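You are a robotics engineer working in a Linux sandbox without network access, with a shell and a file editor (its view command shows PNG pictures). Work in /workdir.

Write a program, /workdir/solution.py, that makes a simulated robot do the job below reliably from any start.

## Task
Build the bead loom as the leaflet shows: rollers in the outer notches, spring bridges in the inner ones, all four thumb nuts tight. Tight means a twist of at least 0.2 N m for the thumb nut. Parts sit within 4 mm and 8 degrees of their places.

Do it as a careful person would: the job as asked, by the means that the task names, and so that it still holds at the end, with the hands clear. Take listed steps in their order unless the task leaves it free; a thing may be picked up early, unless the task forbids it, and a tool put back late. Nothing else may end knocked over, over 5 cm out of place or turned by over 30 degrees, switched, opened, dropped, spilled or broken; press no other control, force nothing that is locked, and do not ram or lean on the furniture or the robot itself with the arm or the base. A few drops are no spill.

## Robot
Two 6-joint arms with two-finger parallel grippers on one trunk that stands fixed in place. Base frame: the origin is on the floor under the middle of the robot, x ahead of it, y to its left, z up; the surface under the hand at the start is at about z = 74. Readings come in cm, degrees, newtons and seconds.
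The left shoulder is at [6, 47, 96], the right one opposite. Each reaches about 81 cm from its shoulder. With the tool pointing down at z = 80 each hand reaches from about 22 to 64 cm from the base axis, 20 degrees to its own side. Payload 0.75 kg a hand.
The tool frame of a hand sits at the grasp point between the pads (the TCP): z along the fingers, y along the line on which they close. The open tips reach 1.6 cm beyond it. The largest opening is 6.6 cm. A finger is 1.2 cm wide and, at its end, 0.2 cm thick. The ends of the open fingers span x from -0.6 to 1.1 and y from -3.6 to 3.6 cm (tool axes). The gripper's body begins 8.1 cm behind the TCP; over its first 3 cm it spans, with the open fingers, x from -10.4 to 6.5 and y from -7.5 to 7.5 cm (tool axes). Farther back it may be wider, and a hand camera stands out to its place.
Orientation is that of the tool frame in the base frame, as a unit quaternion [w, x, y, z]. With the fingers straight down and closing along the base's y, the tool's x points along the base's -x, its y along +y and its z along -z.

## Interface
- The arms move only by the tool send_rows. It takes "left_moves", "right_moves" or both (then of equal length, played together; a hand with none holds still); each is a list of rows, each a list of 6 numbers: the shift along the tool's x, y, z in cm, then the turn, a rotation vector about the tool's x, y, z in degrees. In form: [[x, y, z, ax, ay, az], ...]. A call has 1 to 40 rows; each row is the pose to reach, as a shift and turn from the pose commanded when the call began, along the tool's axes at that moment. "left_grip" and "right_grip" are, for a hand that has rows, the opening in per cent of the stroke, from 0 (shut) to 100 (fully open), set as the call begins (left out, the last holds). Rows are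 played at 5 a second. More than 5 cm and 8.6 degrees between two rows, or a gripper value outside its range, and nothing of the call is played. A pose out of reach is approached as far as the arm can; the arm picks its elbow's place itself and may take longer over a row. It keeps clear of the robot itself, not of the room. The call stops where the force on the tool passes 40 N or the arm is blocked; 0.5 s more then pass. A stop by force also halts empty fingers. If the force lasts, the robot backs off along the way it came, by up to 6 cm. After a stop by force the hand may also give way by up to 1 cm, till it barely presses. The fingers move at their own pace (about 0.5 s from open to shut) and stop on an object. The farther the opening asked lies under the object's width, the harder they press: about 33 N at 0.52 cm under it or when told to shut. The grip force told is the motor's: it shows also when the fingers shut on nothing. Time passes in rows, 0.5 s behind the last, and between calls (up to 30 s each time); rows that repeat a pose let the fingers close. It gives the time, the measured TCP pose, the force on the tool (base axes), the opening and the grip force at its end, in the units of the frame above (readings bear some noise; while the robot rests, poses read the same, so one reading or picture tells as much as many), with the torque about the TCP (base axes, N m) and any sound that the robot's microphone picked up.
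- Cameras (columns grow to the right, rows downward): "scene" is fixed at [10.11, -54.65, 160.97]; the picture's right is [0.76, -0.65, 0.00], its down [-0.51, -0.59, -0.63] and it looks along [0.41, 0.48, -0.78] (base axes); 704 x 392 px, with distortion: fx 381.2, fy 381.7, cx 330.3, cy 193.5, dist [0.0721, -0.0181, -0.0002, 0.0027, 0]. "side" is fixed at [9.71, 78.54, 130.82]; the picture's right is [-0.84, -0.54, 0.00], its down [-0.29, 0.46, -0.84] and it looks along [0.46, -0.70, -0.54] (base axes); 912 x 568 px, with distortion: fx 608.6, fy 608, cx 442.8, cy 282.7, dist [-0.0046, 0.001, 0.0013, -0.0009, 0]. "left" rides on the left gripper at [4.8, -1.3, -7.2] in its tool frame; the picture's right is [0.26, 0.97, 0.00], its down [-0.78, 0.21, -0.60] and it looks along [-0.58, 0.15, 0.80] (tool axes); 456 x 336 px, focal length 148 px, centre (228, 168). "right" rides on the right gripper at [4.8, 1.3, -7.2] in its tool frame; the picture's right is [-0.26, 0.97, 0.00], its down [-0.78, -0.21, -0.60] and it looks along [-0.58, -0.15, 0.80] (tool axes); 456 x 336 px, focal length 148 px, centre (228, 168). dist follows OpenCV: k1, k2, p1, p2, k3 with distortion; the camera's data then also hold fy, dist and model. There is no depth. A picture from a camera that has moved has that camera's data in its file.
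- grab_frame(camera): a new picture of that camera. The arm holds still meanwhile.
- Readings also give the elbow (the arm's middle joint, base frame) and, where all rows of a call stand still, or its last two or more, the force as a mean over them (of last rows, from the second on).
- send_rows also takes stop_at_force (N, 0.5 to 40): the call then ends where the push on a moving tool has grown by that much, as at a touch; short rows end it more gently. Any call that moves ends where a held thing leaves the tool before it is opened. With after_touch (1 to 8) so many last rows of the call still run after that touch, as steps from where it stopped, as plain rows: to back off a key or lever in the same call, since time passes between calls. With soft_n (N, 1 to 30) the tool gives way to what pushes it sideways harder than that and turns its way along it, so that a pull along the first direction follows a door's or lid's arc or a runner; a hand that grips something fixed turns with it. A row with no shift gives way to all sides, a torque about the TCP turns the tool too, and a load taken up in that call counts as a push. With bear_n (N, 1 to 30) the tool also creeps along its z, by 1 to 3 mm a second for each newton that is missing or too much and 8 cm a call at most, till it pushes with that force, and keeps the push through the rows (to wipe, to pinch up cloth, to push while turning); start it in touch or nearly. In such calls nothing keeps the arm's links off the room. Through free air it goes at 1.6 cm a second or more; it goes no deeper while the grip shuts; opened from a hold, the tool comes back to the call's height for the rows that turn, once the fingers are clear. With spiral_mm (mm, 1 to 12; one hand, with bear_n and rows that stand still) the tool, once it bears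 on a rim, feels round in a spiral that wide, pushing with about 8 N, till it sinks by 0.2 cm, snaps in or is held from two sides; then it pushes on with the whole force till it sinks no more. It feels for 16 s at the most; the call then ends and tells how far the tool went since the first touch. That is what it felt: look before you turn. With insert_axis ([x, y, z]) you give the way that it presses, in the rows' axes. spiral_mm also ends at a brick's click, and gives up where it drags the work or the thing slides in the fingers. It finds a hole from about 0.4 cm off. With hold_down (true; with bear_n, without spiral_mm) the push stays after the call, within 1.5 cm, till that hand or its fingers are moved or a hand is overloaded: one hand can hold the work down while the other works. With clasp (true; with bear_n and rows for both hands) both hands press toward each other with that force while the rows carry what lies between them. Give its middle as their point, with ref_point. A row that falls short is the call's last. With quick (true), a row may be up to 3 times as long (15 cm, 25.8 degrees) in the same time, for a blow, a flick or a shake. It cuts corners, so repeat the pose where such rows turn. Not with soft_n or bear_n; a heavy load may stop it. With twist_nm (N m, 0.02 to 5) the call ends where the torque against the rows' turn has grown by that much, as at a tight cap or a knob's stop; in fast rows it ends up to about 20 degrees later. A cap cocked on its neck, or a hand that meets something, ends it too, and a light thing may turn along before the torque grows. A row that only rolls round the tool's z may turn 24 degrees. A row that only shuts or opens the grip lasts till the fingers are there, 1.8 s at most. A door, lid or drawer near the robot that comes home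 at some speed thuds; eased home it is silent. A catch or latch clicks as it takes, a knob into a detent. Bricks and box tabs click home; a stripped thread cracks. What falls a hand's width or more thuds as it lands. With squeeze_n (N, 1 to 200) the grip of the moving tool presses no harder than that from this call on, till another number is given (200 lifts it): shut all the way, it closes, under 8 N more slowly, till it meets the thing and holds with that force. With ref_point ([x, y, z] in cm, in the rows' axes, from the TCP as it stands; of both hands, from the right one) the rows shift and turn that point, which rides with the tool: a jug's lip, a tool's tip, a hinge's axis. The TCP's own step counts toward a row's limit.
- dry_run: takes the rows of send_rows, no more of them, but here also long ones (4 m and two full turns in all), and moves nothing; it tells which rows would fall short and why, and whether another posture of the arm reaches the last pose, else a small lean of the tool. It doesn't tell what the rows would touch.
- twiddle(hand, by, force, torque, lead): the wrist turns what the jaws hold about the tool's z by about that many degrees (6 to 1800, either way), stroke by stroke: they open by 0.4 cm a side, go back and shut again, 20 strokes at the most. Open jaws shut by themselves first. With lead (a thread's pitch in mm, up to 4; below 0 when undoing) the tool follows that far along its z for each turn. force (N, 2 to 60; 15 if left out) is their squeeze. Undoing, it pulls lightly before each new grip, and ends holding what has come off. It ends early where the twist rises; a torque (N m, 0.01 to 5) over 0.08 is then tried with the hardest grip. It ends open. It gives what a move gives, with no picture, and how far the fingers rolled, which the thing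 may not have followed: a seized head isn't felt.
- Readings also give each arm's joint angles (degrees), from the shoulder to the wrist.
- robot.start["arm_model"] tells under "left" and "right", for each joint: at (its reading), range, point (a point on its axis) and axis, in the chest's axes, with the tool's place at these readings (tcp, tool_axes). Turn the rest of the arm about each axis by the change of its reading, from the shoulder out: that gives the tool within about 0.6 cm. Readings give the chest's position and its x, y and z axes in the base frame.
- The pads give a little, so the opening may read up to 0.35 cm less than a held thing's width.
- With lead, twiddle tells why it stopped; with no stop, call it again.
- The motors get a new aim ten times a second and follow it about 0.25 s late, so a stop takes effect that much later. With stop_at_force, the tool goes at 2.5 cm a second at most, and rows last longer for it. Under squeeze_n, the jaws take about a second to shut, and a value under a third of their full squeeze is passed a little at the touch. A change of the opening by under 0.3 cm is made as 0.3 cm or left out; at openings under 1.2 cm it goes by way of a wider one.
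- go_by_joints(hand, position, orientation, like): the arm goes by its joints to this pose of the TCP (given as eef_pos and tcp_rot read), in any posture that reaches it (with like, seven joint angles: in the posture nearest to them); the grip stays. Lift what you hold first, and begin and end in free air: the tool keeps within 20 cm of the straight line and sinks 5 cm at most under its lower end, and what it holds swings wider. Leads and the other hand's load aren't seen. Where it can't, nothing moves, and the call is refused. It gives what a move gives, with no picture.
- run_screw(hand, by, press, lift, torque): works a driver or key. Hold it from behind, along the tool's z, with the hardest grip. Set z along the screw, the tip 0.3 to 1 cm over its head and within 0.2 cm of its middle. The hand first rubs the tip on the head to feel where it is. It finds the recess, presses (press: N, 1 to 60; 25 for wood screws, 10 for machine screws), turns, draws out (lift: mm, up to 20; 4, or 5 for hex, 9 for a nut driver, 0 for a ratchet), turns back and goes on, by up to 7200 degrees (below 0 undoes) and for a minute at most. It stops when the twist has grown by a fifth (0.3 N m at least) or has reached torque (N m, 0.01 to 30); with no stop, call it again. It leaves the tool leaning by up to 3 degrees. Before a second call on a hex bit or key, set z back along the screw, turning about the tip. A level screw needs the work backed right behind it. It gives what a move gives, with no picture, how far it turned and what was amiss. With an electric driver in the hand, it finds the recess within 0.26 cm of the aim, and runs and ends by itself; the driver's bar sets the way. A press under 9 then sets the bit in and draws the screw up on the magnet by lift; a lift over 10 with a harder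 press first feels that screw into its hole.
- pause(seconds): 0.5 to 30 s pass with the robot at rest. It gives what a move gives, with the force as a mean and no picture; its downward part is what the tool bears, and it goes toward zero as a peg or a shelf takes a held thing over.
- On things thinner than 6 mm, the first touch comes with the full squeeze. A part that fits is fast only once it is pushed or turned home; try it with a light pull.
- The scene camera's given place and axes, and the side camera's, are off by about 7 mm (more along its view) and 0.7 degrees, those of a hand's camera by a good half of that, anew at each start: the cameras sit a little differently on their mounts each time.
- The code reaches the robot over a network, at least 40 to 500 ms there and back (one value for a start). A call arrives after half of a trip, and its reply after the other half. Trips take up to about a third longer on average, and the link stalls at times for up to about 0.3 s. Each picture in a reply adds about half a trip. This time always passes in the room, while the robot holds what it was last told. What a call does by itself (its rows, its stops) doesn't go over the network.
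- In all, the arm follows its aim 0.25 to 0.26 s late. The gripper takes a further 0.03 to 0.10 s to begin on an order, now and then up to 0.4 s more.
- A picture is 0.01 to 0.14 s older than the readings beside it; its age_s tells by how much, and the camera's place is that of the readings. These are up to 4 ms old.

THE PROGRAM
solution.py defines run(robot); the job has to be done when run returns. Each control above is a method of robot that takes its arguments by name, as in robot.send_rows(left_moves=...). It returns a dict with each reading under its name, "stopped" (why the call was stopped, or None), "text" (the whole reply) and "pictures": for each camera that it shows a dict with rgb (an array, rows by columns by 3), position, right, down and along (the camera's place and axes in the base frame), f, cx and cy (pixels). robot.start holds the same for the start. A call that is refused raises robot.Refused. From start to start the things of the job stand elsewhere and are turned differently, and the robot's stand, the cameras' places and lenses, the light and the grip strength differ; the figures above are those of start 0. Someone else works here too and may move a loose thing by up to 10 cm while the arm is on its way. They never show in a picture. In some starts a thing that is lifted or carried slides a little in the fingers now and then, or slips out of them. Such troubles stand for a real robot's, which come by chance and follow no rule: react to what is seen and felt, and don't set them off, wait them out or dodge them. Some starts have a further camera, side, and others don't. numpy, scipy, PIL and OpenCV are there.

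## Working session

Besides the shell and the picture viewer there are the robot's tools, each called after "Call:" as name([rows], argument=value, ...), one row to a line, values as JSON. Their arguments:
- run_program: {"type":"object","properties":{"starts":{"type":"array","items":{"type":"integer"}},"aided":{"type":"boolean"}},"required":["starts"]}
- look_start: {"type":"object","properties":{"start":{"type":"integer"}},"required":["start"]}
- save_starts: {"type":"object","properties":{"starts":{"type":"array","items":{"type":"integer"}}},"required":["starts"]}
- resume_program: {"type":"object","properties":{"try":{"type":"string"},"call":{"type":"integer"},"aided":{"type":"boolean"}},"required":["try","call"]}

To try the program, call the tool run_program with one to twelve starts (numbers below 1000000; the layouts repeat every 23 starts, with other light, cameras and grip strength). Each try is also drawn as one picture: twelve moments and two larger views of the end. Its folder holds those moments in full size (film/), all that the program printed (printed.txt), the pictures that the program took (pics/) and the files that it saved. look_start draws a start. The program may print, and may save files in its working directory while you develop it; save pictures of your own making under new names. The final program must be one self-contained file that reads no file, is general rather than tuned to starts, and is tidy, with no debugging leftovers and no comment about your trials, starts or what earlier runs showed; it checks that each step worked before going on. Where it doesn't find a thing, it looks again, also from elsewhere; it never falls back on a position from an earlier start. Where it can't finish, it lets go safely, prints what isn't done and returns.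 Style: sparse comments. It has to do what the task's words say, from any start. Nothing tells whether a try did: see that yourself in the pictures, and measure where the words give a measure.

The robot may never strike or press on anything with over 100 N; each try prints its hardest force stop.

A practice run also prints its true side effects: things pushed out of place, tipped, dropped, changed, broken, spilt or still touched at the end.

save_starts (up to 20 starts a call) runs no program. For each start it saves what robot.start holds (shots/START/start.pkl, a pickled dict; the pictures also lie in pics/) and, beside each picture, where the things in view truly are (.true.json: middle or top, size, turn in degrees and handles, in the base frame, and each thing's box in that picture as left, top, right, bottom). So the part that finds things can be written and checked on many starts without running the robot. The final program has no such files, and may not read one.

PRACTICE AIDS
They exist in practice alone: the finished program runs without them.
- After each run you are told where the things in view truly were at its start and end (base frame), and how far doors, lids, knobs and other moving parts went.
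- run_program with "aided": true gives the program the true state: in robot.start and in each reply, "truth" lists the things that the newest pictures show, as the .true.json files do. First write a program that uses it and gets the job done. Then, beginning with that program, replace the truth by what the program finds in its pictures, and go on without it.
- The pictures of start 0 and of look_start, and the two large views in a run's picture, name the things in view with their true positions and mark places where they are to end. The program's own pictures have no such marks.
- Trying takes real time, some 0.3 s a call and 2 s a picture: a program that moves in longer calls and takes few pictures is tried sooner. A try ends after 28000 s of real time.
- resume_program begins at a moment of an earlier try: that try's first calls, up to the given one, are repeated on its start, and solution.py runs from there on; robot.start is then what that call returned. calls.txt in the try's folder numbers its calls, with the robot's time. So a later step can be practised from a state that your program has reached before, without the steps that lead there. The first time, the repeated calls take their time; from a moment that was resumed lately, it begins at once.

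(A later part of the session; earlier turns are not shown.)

```bash
cd /workdir; ls; wc -l src/*.py exp/dev.py; cat build.sh; ls runs | tail -30
```

```text
build.sh
data
exp
nets
pics
runs
shots
solution.py
src
src_ctx10
src_ctx11
src_ctx4
src_ctx5
src_ctx6
src_ctx7
src_ctx8
src_ctx9
start0
tools
view
    82 src/a_math.py
   125 src/b_shapes.py
    78 src/c_arm.py
    56 src/d_net.py
   334 src/e_fit.py
   287 src/f_scene.py
   270 src/g_plan.py
   170 src/h_motion.py
   263 src/i_job.py
   252 src/j_build.py
   137 src/k_seat.py
    67 src/l_nut.py
    95 src/m_run.py
   145 exp/dev.py
  2361 total
#!/bin/bash
# build.sh [extra files]: solution.py = src + weights + extras
cd /workdir
{ cat src/[a-y]_*.py; printf '\n\n# the segmenter'"'"'s weights\nWEIGHTS = """\n'; fold -w 120 ${NET:-nets/net.txt}; printf '\n"""\n'; for f in "$@"; do cat $f; done; } > solution.py
python3 -c "compile(open('solution.py').read(),'s','exec')" && wc -c solution.py
025_start123
026_start11
026_start126
026_start34
026_start57
027_start11
027_start126
028_start11
028_start126
028_start34
029_start11
029_start34
030_start11
030_start34
031_start133
032_start133
033_start133
034_start133
035_start138
035_start141
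035_start144
035_start145
035_start146
035_start147
035_start148
035_start149
035_start151
035_start158
035_start159
035_start160
```

```bash
cd /workdir; cp -r src src_ctx12; cat src/a_math.py src/b_shapes.py src/c_arm.py src/g_plan.py
```

```text
import base64
import collections
import functools
import itertools
import zlib

import cv2
import numpy as np
from scipy import ndimage
from scipy.spatial.distance import cdist
from scipy.spatial.transform import Rotation

X, Y, Z = np.eye(3)


class Trouble(Exception):
    """A step did not work."""


def unit(v):
    return v / (np.linalg.norm(v, axis=-1, keepdims=True) + 1e-12)


def rot(v):
    """Rotation matrix of a rotation vector in degrees."""
    return cv2.Rodrigues(np.radians(np.asarray(v, float)))[0]


def rotvec(R):
    return np.degrees(Rotation.from_matrix(R[:3, :3]).as_rotvec())


def pose(p=(0, 0, 0), R=None):
    T = np.eye(4)
    T[:3, 3] = p
    if R is not None:
        T[:3, :3] = R
    return T


def inv(T):
    return pose(-T[:3, :3].T @ T[:3, 3], T[:3, :3].T)


def apply(T, P):
    return np.asarray(P, float) @ T[:3, :3].T + T[:3, 3]


def shifted(T, d):
    return pose(T[:3, 3] + d, T[:3, :3])


def frame(y, z):
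    """Axes with exactly this z and with y as near to the given one as can be."""
    z = unit(np.asarray(z, float))
    x = unit(np.cross(y, z))
    return np.column_stack([x, np.cross(z, x), z])


def angle(a, b):
    return np.degrees(np.arctan2(np.linalg.norm(np.cross(a, b)), np.dot(a, b)))


def gap(A, B):
    return np.linalg.norm(A[:3, 3] - B[:3, 3]), np.linalg.norm(rotvec(A[:3, :3].T @ B[:3, :3]))


def heading(deg):
    return np.array([np.cos(np.radians(deg)), np.sin(np.radians(deg)), 0.0])


def bearing(v):
    return np.degrees(np.arctan2(v[1], v[0]))


def downward(yaw):
    """Tool axes with the fingers down and the camera looking along this heading."""
    return frame(heading(yaw + 90), -Z)


def grid(*spans):
    return np.stack(np.meshgrid(*spans, indexing='ij'), -1)


# ---------------------------------------------------------------- shapes (cm)

class Shape:
    """A union of boxes (low, high) and rods (axis, centre, radius, half length), with the edges that show."""

    def __init__(self, boxes=(), rods=(), holes=(), step=0.25):
        self.boxes = np.array(boxes, float).reshape(-1, 2, 3)
        self.rods = [(a, np.array(c, float), r, h) for a, c, r, h in rods]
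        self.step = step
        edges = [self.creases()] if len(boxes) else []
        for a, c, r, h in self.rods:
            edges += [self.ring(a, c + s * h * np.eye(3)[a], r) for s in (-1, 1)]
        edges += [self.ring(2, np.array(c, float), r) for c, r in holes]
        self.edges = np.vstack(edges)
        self.low, self.high = self.edges[:, :3].min(0), self.edges[:, :3].max(0)
        self.middle = (self.low + self.high) / 2
        self.radius = np.linalg.norm(self.high - self.low) / 2
        self.pieces = [grid(*box.T).reshape(-1, 3) for box in self.boxes]
        self.pieces += [np.vstack([self.ring(a, c + s * h * np.eye(3)[a], r)[:, :3] for s in (-1, 1)])
                        for a, c, r, h in self.rods]
        self.corners = np.vstack(self.pieces)
        P = np.random.default_rng(0).uniform(self.low, self.high, (600, 3))
        self.filling = P[self.distance(P) < 0][:120]

    def along(self, a, b):
        n = max(1, round(np.linalg.norm(b - a) / self.step))
        return np.hstack([a + np.outer((np.arange(n) + 0.5) / n, b - a), np.tile((b - a) / n, (n, 1))])

    def ring(self, axis, centre, radius):
        n = max(10, round(2 * np.pi * radius / self.step))
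        t = np.arange(n)[:, None] * 2 * np.pi / n
        u, v = np.eye(3)[axis - 2], np.eye(3)[axis - 1]
        return np.hstack([centre + radius * (np.cos(t) * u + np.sin(t) * v),
                          2 * np.pi * radius / n * (np.cos(t) * v - np.sin(t) * u)])

    def creases(self):
        cuts = [np.unique(self.boxes[:, :, i].round(4)) for i in range(3)]
        out = []
        for a in range(3):
            u, v, w = np.eye(3)[[a - 2, a - 1, a]]
            probes = 0.01 * np.array([u + v, u - v, -u - v, v - u])
            for s, t, i in itertools.product(cuts[a - 2], cuts[a - 1], range(len(cuts[a]) - 1)):
                p, q = (s * u + t * v + c * w for c in cuts[a][i:i + 2])
                P = ((p + q) / 2 + probes)[:, None]
                if ((P > self.boxes[:, 0]) & (P < self.boxes[:, 1])).all(2).any(1).sum() % 2:
                    out.append(self.along(p, q))
        return np.vstack(out)

    def outline(self, eye):
        """Points and tangents of all edges, with the rods' contours as seen from the eye."""
        out = [self.edges]
        for a, c, r, h in self.rods:
            w = np.eye(3)[a]
            v = (eye - c) * (1 - w)
            k = r / (np.linalg.norm(v) + 1e-9)
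            for s in (-1, 1) if k < 1 else ():
                p = c + r * (k * unit(v) + s * np.sqrt(1 - k * k) * np.cross(w, unit(v)))
                out.append(self.along(p - h * w, p + h * w))
        return np.vstack(out)

    def hit(self, eye, D, shrink=0.0):
        """Where the rays eye + t D first enter the shape; inf where they miss it."""
        D = np.where(np.abs(D) < 1e-9, 1e-9, D)
        best = np.full(len(D), np.inf)
        for low, high in self.boxes:
            a, b = (low + shrink - eye) / D, (high - shrink - eye) / D
            t0, t1 = np.minimum(a, b).max(1), np.maximum(a, b).min(1)
            best = np.where((t0 < t1) & (t0 > 0), np.minimum(best, t0), best)
        for k, c, r, h in self.rods:
            e, flat = eye - c, 1 - np.eye(3)[k]
            A, B = (D * D) @ flat, D @ (e * flat)
            root = np.sqrt(np.maximum(B * B - A * (e * e @ flat - (r - shrink) ** 2), 0))
            a, b = (shrink - h - e[k]) / D[:, k], (h - shrink - e[k]) / D[:, k]
            t0 = np.maximum((-B - root) / A, np.minimum(a, b))
            t1 = np.minimum((root - B) / A, np.maximum(a, b))
            best = np.where((t0 < t1) & (t0 > 0), np.minimum(best, t0), best)
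        return best

    def distance(self, P):
        """Signed distance of points from the surface."""
        q = [np.maximum(low - P, P - high) for low, high in self.boxes]
        for k, c, r, h in self.rods:
            e = P - c
            q.append(np.stack([np.hypot(e[:, k - 1], e[:, k - 2]) - r, np.abs(e[:, k]) - h,
                               np.full(len(P), -9.0)], 1))
        q = np.array(q)
        return (np.linalg.norm(np.maximum(q, 0), axis=2) + np.minimum(q.max(2), 0)).min(0)


def block(x, y, z):
    """A box from three spans; a single number is a half width."""
    return np.array([(-s, s) if np.isscalar(s) else sorted(s) for s in (x, y, z)]).T


TABLE, MAT = 74.0, 0.8
STUD_X, STUD_Y, STUD_TOP, PLATE, POCKET = 10.0, 4.8, 8.9, 1.95, 1.5
NOTCH_X, NOTCH_Z, SEAT_Z = 1.9, 4.12, 4.97
SIGNS = (-1, 1)
COUNTS = {'cheek': 4, 'roller': 2, 'bridge': 2, 'bar': 4, 'nut': 4}

SHAPES = {
    'base': Shape(
        [block(14.5, 6.7, (0, POCKET)), block(14.5, STUD_Y - 1.0, (0, PLATE)), block(STUD_X - 3.6, 6.7, (0, PLATE))]
        + [block(14.5, (s * (STUD_Y + 1.0), s * 6.7), (0, PLATE)) for s in SIGNS]
        + [block((s * (STUD_X + 3.6), s * 14.5), 6.7, (0, PLATE)) for s in SIGNS],
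        [(2, (s * STUD_X, t * STUD_Y, (STUD_TOP + POCKET) / 2), 0.25, (STUD_TOP - POCKET) / 2)
         for s in SIGNS for t in SIGNS], step=0.45),
    'mat': Shape([block(11.8, 10.3, (0, 0.5)), block(11.4, 10.1, (0, MAT))], step=0.7),
    'leaflet': Shape([block((0, 0.2), 21.0, (0, 29.8))], step=1.0),
    'chocks': Shape([block(2.0, (s * 1.15, s * 1.45), (0, 0.7)) for s in SIGNS]),
    'cheek': Shape(
        [block(3.5, 0.9, (0, NOTCH_Z)), block(NOTCH_X - 0.48, 0.9, (0, SEAT_Z))]
        + [block((s * (NOTCH_X + 0.48), s * 3.5), 0.9, (0, SEAT_Z)) for s in SIGNS]
        + [block((s * 3.07, s * 3.5), 0.9, (0, 5.5)) for s in SIGNS],
        holes=[((0, 0, SEAT_Z), 0.34), ((0, 0, 0), 0.34)]),
    'roller': Shape(rods=[(0, (0, 0, 0), 1.1, 3.7), (0, (0, 0, 0), 0.39, 6.0)]),
    'bridge': Shape([block(3.7, 0.58, (0, 2.32)), block(5.8, 0.4, (0, 0.8))], [(0, (0, 0, 2.58), 0.32, 3.04)]),
    'bar': Shape([block(2.9, 0.9, (0, 1.1))], holes=[((0, 0, 1.1), 0.34), ((0, 0, 0), 0.34)]),
    'nut': Shape(rods=[(2, (0, 0, 0.93), 1.25, 0.47), (2, (0, 0, 0.23), 0.7, 0.23)],
                 holes=[((0, 0, 1.4), 0.3), ((0, 0, 0), 0.3)], step=0.2),
}
# the robot's own deck and the feet of its arms, with the room that it keeps around them
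DECK = Shape([block((0, 18.5), 70, (60, 83.5))] + [block((0, 20), (s * 38, s * 58), (60, 86.5)) for s in SIGNS], step=9)


# ---------------------------------------------------------------- arm geometry

TIP = np.array([0.34, 0.0, 1.6])
OPEN = 6.6


def finger(opening, side, lengths):
    """Corners of one finger's cross-sections at these distances from its end."""
    return np.array([[x, side * (opening / 2 + y), TIP[2] - s] for s in lengths
                     for x, y in ((-0.146 - 0.353 * s, 0.096 * s), (0.828 + 0.204 * s, 0.096 * s),
                                  (0.828 + 0.204 * s, 0.16 + 0.42 * s), (-0.146 - 0.353 * s, 0.16 + 0.42 * s))])


class Chain:
    """An arm's kinematics, and the slack between the pose that it reads and its true one."""

    FLANGE = np.column_stack([-Z, Y, X])
    LIMITS = np.array([[-100, -100, 20, -100, 12, -168], [170, 100, 150, 100, 118, 168]])
    # joint offsets, sag of three joints, shoulder place, tool shift and lean
    SLACK = np.array([1.5, 1.5, 2.0, 3.5, 3.5, 3.5, 0.4, 0.4, 0.6, 0.3, 0.3, 0.5, 0.08, 0.08, 0.15, 0.2, 0.2])

    def __init__(self, start, name):
        model = start['arm_model'][name]
        P = np.array(model['point'])
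        self.name, self.side = name, 1 if name == 'left' else -1
        self.shoulder = P[1] + start['chest position']
        self.links = [np.linalg.norm(v) for v in (P[3] - P[1], P[5] - P[3], model['tcp'] - P[5])]
        self.slack = np.zeros(len(self.SLACK))
        self.mount = None

    def joints(self, T):
        """The six joint angles for a pose, or for each of an array of poses."""
        a, b, c = self.links
        w = T[..., :3, 3] - c * T[..., :3, 2] - self.shoulder
        d = np.linalg.norm(w, axis=-1, keepdims=True)
        waist = np.arctan2(w[..., 1:2], w[..., :1])
        lift = -np.arcsin(w[..., 2:] / d) - np.arccos(np.clip((d * d + a * a - b * b) / (2 * d * a), -1, 1))
        elbow = np.arccos(np.clip((d * d - a * a - b * b) / (2 * a * b), -1, 1))
        fore = np.cos(lift + elbow) * (np.cos(waist) * X + np.sin(waist) * Y) - np.sin(lift + elbow) * Z
        across = np.cos(waist) * Y - np.sin(waist) * X
        W = np.stack([fore, across, np.cross(fore, across)], -2) @ T[..., :3, :3] @ self.FLANGE.T
        wrist = [np.arctan2(W[..., 1, :1], -W[..., 2, :1]), np.arccos(np.clip(W[..., 0, :1], -1, 1)),
                 np.arctan2(W[..., 0, 1:2], W[..., 0, 2:])]
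        return np.degrees(np.concatenate([waist, lift, elbow] + wrist, -1))

    def forward(self, q):
        upper = rot(Z * q[0]) @ rot(Y * q[1])
        fore = upper @ rot(Y * q[2])
        hand = fore @ rot(X * q[3]) @ rot(Y * q[4]) @ rot(X * q[5])
        return pose(self.shoulder + np.array([upper[:, 0], fore[:, 0], hand[:, 0]]).T @ self.links, hand @ self.FLANGE)

    def stretch(self, P):
        """How far the wrist is from the shoulder when the tool points down at these points."""
        return np.linalg.norm(P + self.links[2] * Z - self.shoulder, axis=-1)

    def strain(self, T):
        """The cost of a true pose near the arm's limits; inf beyond them."""
        q = self.joints(T) - self.slack[:6]
        spare = np.minimum(q - self.LIMITS[0], self.LIMITS[1] - q)
        cost = 0.5 * np.maximum(15 - spare, 0).sum(-1) + 0.03 * (np.abs(q[..., 3]) + np.abs(q[..., 5]))
        return np.where(spare.min(-1) < 0, np.inf, cost)

    def true(self, reading, slack=None):
        s = self.slack if slack is None else slack
        q = self.joints(reading)
        upper, fore, hand = np.cos(np.radians([q[1], q[1] + q[2], q[1] + q[2] + q[4]]))
        q = q + s[:6] + [0, s[6] * 2 * (upper + fore - 1.6), s[7] * 3 * (fore - 0.9), 0, s[8] * hand, 0]
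        return shifted(self.forward(q), s[9:12]) @ pose(s[12:15], rot([s[15], s[16], 0]))

    def aim(self, T):
        """The reading at which the tool truly is at T."""
        A = T
        for _ in range(3):
            B = self.true(A)
            A = pose(A[:3, 3] + T[:3, 3] - B[:3, 3], T[:3, :3] @ B[:3, :3].T @ A[:3, :3])
        return A


# ---------------------------------------------------------------- grasps

HANDOVER, LEAST_DEPTH = 70, 0.7


@functools.lru_cache(64)
def hand_points(opening):
    """Points on the fingers and the gripper's body, each with the room that it needs."""
    rings = np.vstack([finger(opening, s, (0, 0.4, 0.8, 1.3, 1.9, 2.6, 3.3, 4.1, 5.0)) for s in SIGNS]).reshape(-1, 4, 3)
    fingers = np.vstack([(1 - t) * rings + t * np.roll(rings, 1, 1) for t in (0, 1 / 3, 2 / 3)]).reshape(-1, 3)
    knuckles = grid(np.linspace(-2.5, 3, 5), [s * (opening / 2 + y) for s in SIGNS for y in (0.7, 2.4)], [-4.5, -6.3])
    body = [grid(np.linspace(-3, 3, 5), np.linspace(-7.5, 7.5, 11), [-8.1]), grid([-3, 3], [-7.5, 7.5], [-11]),
            grid(np.linspace(-10.4, -4, 5), np.linspace(-3, 3, 5), [-8.1]), grid([-10.4], [-3, 3], [-12]),
            grid([4.5, 6.5], np.linspace(-3, 3, 5), [-7.0]), grid([-4, 0, 4], [-4, 0, 4], [-15, -20, -24])]
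    P = np.vstack([fingers] + [b.reshape(-1, 3) for b in [knuckles] + body])
    return P, np.clip(0.1 + 0.07 * (TIP[2] - P[:, 2]), 0, 0.7)


def hand_gap(A, a_opening, B, b_opening):
    """The spare room between two hands."""
    (P, p_need), (Q, q_need) = hand_points(a_opening), hand_points(b_opening)
    return (cdist(apply(A, P), apply(B, Q)) - 3 * (p_need[:, None] + q_need)).min()


class Grasp:
    """The tool's pose on a part before and after the fingers have squared it up, and how awkward that is."""

    def __init__(self, T, hold, width, opening, cost):
        self.T, self.hold, self.width, self.opening, self.cost = T, hold, width, min(opening, OPEN), cost


def pinches(kind):
    """Closing axis, width, play of the open jaws, the fingertips' places, and cost of each way to pinch a part."""
    if kind == 'cheek':
        yield Y, 1.8, 1.6, [(0, 0, 3.0)], 0
        yield Y, 1.8, 1.4, [(x, 0, z) for x in (-1.8, 1.8) for z in (2.2, 3.2)] + [(0, 0, 3.9), (0, 0, 1.6)], 6
        yield Z, SEAT_Z, 1.3, [(x, y, SEAT_Z / 2) for x in (-0.6, 0.6) for y in (-0.3, 0.3)], 5
        yield X, 2 * (NOTCH_X - 0.48), 0.6, [(0, y, z) for y in (-0.1, 0.1) for z in (4.8, 5.0, 5.2)], 20
    elif kind == 'roller':
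        yield Y, 2.2, 1.2, [(0, 0, -0.25)], 0
        yield Y, 2.2, 1.0, [(x, 0, -0.25) for x in (-2, -1, 1, 2)], 6
    elif kind == 'bridge':
        yield Y, 1.2, 1.4, [(0, 0, 1.2)], 0
        yield Y, 1.2, 1.0, [(x, 0, 1.3) for x in (-2, -1, 1, 2)], 6
        yield Z, 2.9, 1.2, [(x, y, 1.45) for x in (-2.2, 2.2) for y in (-0.3, 0.3)], 5
    elif kind == 'bar':
        yield Y, 1.8, 1.3, [(0, 0, 0.25), (0, 0, 0.85)], 0
        yield Y, 1.8, 0.9, [(x, 0, z) for x in (-1.2, 0, 1.2) for z in (0.4, 0.7)], 6
        yield X, 5.8, 0.8, [(0, y, 0.55) for y in (-0.3, 0.3)], 10
    else:
        for yaw in range(0, 180, 15):
            yield heading(yaw), 2.54, 1.2, [(0, 0, 0.55)], 0
            yield heading(yaw), 2.54, 0.9, [(0, 0, 0.9)], 6


@functools.cache
def grasps(kind):
    out, tip = [], TIP if kind != 'nut' else np.array([0.1, 0, TIP[2]])
    skews = [(s, pose(R=rot(X * s)) @ pose(-tip)) for s in ((0, -12, 12, -24, 24) if kind != 'nut' else (0, -12, 12))]
    for axis, width, play, points, cost in pinches(kind):
        for pitch, sign in itertools.product(range(0, 360, 10), SIGNS):
            A = frame(sign * axis, rot(axis * pitch) @ (Y if axis[2] else Z))
            for point in points:
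                depth = 10 - SHAPES[kind].hit(point - axis * (width / 2 - 0.12) - 10 * A[:, 2], A.T[2:])[0]
                short = max(LEAST_DEPTH - depth, 0)
                if short < 0.35:
                    T = pose(point + short * A[:, 2], A)
                    out += [Grasp(T @ S, T @ pose(-tip), width, width + play + 0.04 * abs(skew),
                                  cost + abs(skew) + 10 * short) for skew, S in skews if abs(skew) < 20 or width < 2.5]
    return out


def symmetries(kind):
    """The turns after which a part looks the same."""
    turns = [rot(Z * t) for t in range(0, 360, 15 if kind == 'nut' else 180)]
    if kind == 'bar':
        turns += [R @ UPSIDE_DOWN for R in turns]
    return [pose(SHAPES[kind].middle - R @ SHAPES[kind].middle, R) for R in turns]


def tilt(T):
    return np.degrees(np.arccos(np.clip(-T[..., 2, 2], -1, 1)))


def spare_room(scene, T, opening, part, part_pose):
    """The room that the hand has to spare at this pose and on its way down to it."""
    P, need = hand_points(opening)
    P = apply(T, P)
    P, need = np.vstack([P, P + 1.5 * Z, P + 4 * Z]), np.tile(need, 3)
    own = part.shape.distance(apply(inv(part_pose), P)) + 0.15
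    return (np.minimum(scene.room(P, part), own) - need).min()


def crowding(scene, T, opening, part, part_pose):
    spare = spare_room(scene, T, opening, part, part_pose)
    return np.inf if spare < -0.25 else 100 * max(0.1 - spare, 0) + 6 * max(0.6 - spare, 0)


def grasp_crowding(scene, part, g):
    """The cost of the things around a grasp, with those that the closing fingers would meet."""
    if part.on:
        return 0
    tips = np.vstack([finger(opening, s, (0, 0.3)) for s in SIGNS for opening in np.arange(g.width, g.opening, 0.3)])
    cost = crowding(scene, part.T @ g.T, g.opening, part, part.T)
    return cost + (cost < np.inf and 300 * max(0.05 - scene.room(apply(part.T @ g.T, tips), part).min(), 0))


class Place:
    """Where a part may be put: a seat, a spot from which it can be taken anew, or the other hand's grasp."""

    def __init__(self, T, cost=0, seat=None, grasp=None):
        self.T, self.cost, self.seat, self.grasp = T, cost, seat, grasp

    def costs(self, arm, holds):
        """What it costs an arm to put a part here in each of these holds."""
        costs = awkwardness(arm, self.T @ holds, 55, 0.3)
        if self.seat:
            over = awkwardness(arm, shifted(self.T, (self.seat.hurdles[0][0] + 0.8) * Z) @ holds, 50, 0.3)
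            costs = np.maximum(costs, over) + 0.06 * np.maximum(tilt(self.T @ holds) - 15, 0) ** 2
        if self.seat and self.seat.kind == 'cheek':
            # A cheek that is pushed from the side, or beside its bore, binds on the stud.
            aside = np.abs(holds[:, 0, :3] @ TIP + holds[:, 0, 3])
            costs += 0.12 * np.maximum(tilt(self.T @ holds) - 15, 0) ** 2 + 25 * np.maximum(aside - 0.7, 0) ** 2
        return self.cost + costs


def awkwardness(arm, T, most_tilt, most_bank):
    """The costs of tool poses; inf where the tool, or the line on which it closes, is too far out of level."""
    costs, ok = np.full(len(T), np.inf), (tilt(T) <= most_tilt) & (np.abs(T[:, 2, 1]) < most_bank)
    if ok.any():
        costs[ok] = arm.strain(T[ok]) + 0.2 * tilt(T[ok]) + 0.004 * tilt(T[ok]) ** 2
    return costs


def putting(arm, places, holds):
    return np.array([p.costs(arm, holds) for p in places]).reshape(len(places), len(holds))


def onward(arm, kind, poses, places):
    """Roughly what it would cost an arm to take a part from each of these poses to one of the places."""
    holds = np.array([g.hold for g in grasps(kind) if g.cost < 6])
    ends = putting(arm, places, holds).min(0, initial=np.inf)
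    holds, ends = holds[ends < np.inf], ends[ends < np.inf]
    return np.array([(awkwardness(arm, T @ holds, 55, 0.1) + ends).min(initial=np.inf) for T in poses])


def takings(arm, part, failures):
    """The grasps in which an arm can take a part, their costs, and the tool's poses on the part."""
    if part.on is arm:
        return [arm.grasp], np.zeros(1), inv(part.T)[None]
    options = grasps(part.kind)
    A = part.T @ np.array([g.T for g in options])
    costs = awkwardness(arm, A, 64, 0.65) + [g.cost for g in options]
    for T in failures:
        costs += 15 * (np.abs(A - T).max((1, 2)) < 0.6)
    keep = np.flatnonzero(costs < np.inf)
    return [options[i] for i in keep], costs[keep], np.array([options[i].hold for i in keep]).reshape(-1, 4, 4)


def best_plan(scene, arm, part, places, failures):
    """The cheapest grasp that both takes a part and puts it in one of these places: cost, grasp, place."""
    options, first, holds = takings(arm, part, failures)
    costs = first + putting(arm, places, holds)
    best, at_source, budget = (np.inf, None, None), {}, 600
    for k in np.argsort(costs, axis=None):
        i, j = divmod(k, len(options))
        place, g, cost = places[i], options[j], costs[i, j]
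        if cost >= best[0] or budget < 0:
            break
        if g not in at_source:
            at_source[g] = grasp_crowding(scene, part, g)
            budget -= 0.25
        if cost + at_source[g] < best[0]:
            cost += at_source[g] + crowding(scene, place.T @ holds[j], g.width + 0.7, part, place.T)
            best, budget = min(best, (cost, g, place), key=lambda o: o[0]), budget - 1
    return best


def best_meeting(giver, hold, opening, taker, kind):
    """The cost and the place in the air at which the other hand takes a held part by its sides, from its top."""
    best = (np.inf, None)
    for g in grasps(kind):
        if abs(g.T[2, 1]) > 0.01 or g.T[2, 2] > -0.8 or g.cost > 6 or g.T[:3, 2] @ hold[:3, 2] > 0.501:
            continue
        spare = hand_gap(hold, opening, g.T, g.opening)
        cost = 0.3 * tilt(g.T) + 25 * max(0.5 - spare, 0)
        if spare > -1.5 and cost < best[0]:
            axes = frame(hold[:3, 2] - g.T[:3, 2], hold[:3, 2] + g.T[:3, 2])
            turns = [rot(v) @ frame(-giver.side * Y, -Z) @ axes.T for v in itertools.product((-15, 0, 15), (0, -20, -40), [0])]
            H = np.array([pose([x, y, TABLE + 17], R) for R in turns for x in (36, 42) for y in (-6, 0, 6)])
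            costs = cost + giver.strain(H @ hold) + taker.strain(H @ g.T) + taker.strain(H @ g.T @ pose(-6 * Z))
            if costs.min() < best[0]:
                best = (costs.min(), Place(H[costs.argmin()], grasp=g))
    return best


def best_handover(scene, giver, taker, part, failures, best):
    """Improves on the best plan so far, if it can, by passing a part that isn't upright to the other hand."""
    options, first, holds = takings(giver, part, failures)
    first, budget = np.where(tilt(holds) > 55, first, np.inf), 30
    for j in np.argsort(first)[:400]:
        g = options[j]
        cost = HANDOVER + first[j] + grasp_crowding(scene, part, g)
        if cost < best[0] and budget:
            more, place = best_meeting(giver, holds[j], g.opening, taker, part.kind)
            best, budget = min(best, (cost + more, g, place), key=lambda o: o[0]), budget - 1
    return best


def taking_cost(scene, arms, part, T):
    """Roughly how hard it would be to take a part if it lay in this pose."""
    best = 300
    for arm in arms:
        options, costs, _ = takings(arm, Body(part.kind, T), [])
        for rank, j in enumerate(np.argsort(costs)):
            if rank % (1 + rank // 5) == 0 and costs[j] < best - 3:
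                spare = spare_room(scene, T @ options[j].T, options[j].opening, part, T)
                best = min(best, costs[j] + np.interp(spare, [-5, -0.3, 0.1, 0.6], [200, 70, 3, 0]))
    return best + 3 * max(min(arm.stretch(apply(T, part.shape.middle)) for arm in arms) - 60, 0)


def slides(scene, part):
    """How a part slides when a fingertip pushes squarely on its side: the point, the way, the motion step by step."""
    P, centre = apply(part.T, part.shape.edges[::3, :3]), part.centre()
    _, size, yaw = cv2.minAreaRect(P[:, :2].astype(np.float32))
    level, top, gyration = P[:, 2].min() + 0.55, P[:, 2].max(), np.dot(size, size) / 14
    P[:, 2] = np.maximum(P[:, 2], level - 0.15)
    room = np.minimum(scene.room(P, part), 0.2) - 0.25
    for side, share in itertools.product(range(4), (-0.3, -0.12, 0, 0.12, 0.3)):
        way, aside = heading(yaw + 90 * side), share * size[1 - side % 2]
        start = np.r_[centre[:2], level] + aside * np.cross(way, Z) - 10 * way
        run = part.shape.hit(apply(inv(part.T), start), (way @ part.T[:3, :3])[None])[0]
        twist = np.r_[way, np.degrees(aside / gyration) * Z] / (1 + aside ** 2 / gyration)
        motions = [np.eye(4)]
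        while run < np.inf and len(motions) < 16 and (scene.room(apply(motions[-1], P), part) > room).all():
            motions.append(screw(motions[-1], 0.5 * twist, centre))
            if len(motions) % 5 == 1 and apply(motions[-1], centre)[0] > min(scene.front + 8, centre[0]):
                step = scene.floor(start + np.outer(run - np.arange(3), way)).max()
                yield start + run * way + max(min(step + 0.3, top - 0.5) - level, 0) * Z, way, motions[:]


def best_shove(scene, arms, part):
    """The cheapest push with a fingertip after which a part can be taken: cost, arm, opening, poses, part's pose."""
    ways = [(np.mean([taking_cost(scene, arms, part, M @ part.T) for M in motions[-3::2]]) + 0.5 * len(motions),
             point, way, motions) for point, way, motions in slides(scene, part)]
    leans = [downward(swing) @ rot(Y * -lean) @ rot(Z * roll)
             for swing in range(-60, 61, 15) for lean in (10, 20, 30, 40, 50, 60) for roll in range(-150, 151, 30)]
    best, tips = (np.inf, None, None, None, None), [(0, TIP)] + [(OPEN, TIP + s * OPEN / 2 * Y) for s in SIGNS]
    ways.sort(key=lambda w: w[0])
    for (gain, point, way, motions), arm, (opening, tip) in itertools.product(ways, arms, tips):
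        (P, need), gain = hand_points(opening), gain + opening
        starts = np.array([pose(point - R @ tip, R) for R in rot(Z * bearing(point - arm.shoulder)) @ leans])
        ends = pose(apply(motions[-1], point) - point) @ starts
        for T, cost in zip(starts, gain + awkwardness(arm, ends, 64, 1)):
            if cost >= best[0] or (scene.room(apply(T, P), part) < need - 0.3).any():
                continue
            back = next((b for b in np.arange(0, 2, 0.25)
                         if part.shape.distance(apply(inv(part.T) @ shifted(T, -b * way), P)).min() > 0), 9)
            path = [point - (back + 0.6) * way] + [apply(M, point - back * way) for M in motions]
            poses = np.array([shifted(T, p - point) for p in path])
            cost = gain + awkwardness(arm, poses, 64, 1).max() + 6 * back * (part.centre()[2] - point[2] + 1)
            if back < 2 and cost < best[0] and all(
                    (scene.room(apply(A, P), part) > need - 0.2).all()
                    and part.shape.distance(apply(inv(M @ part.T) @ A, P[P[:, 1] * tip[1] <= 0])).min() > opening / 5 - 1
                    for A, M in zip(poses[1:], motions)):
                cost += crowding(scene, poses[0], opening, part, part.T)
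                best = min(best, (cost, arm, opening, poses, motions[-1] @ part.T), key=lambda o: o[0])
    return best
```

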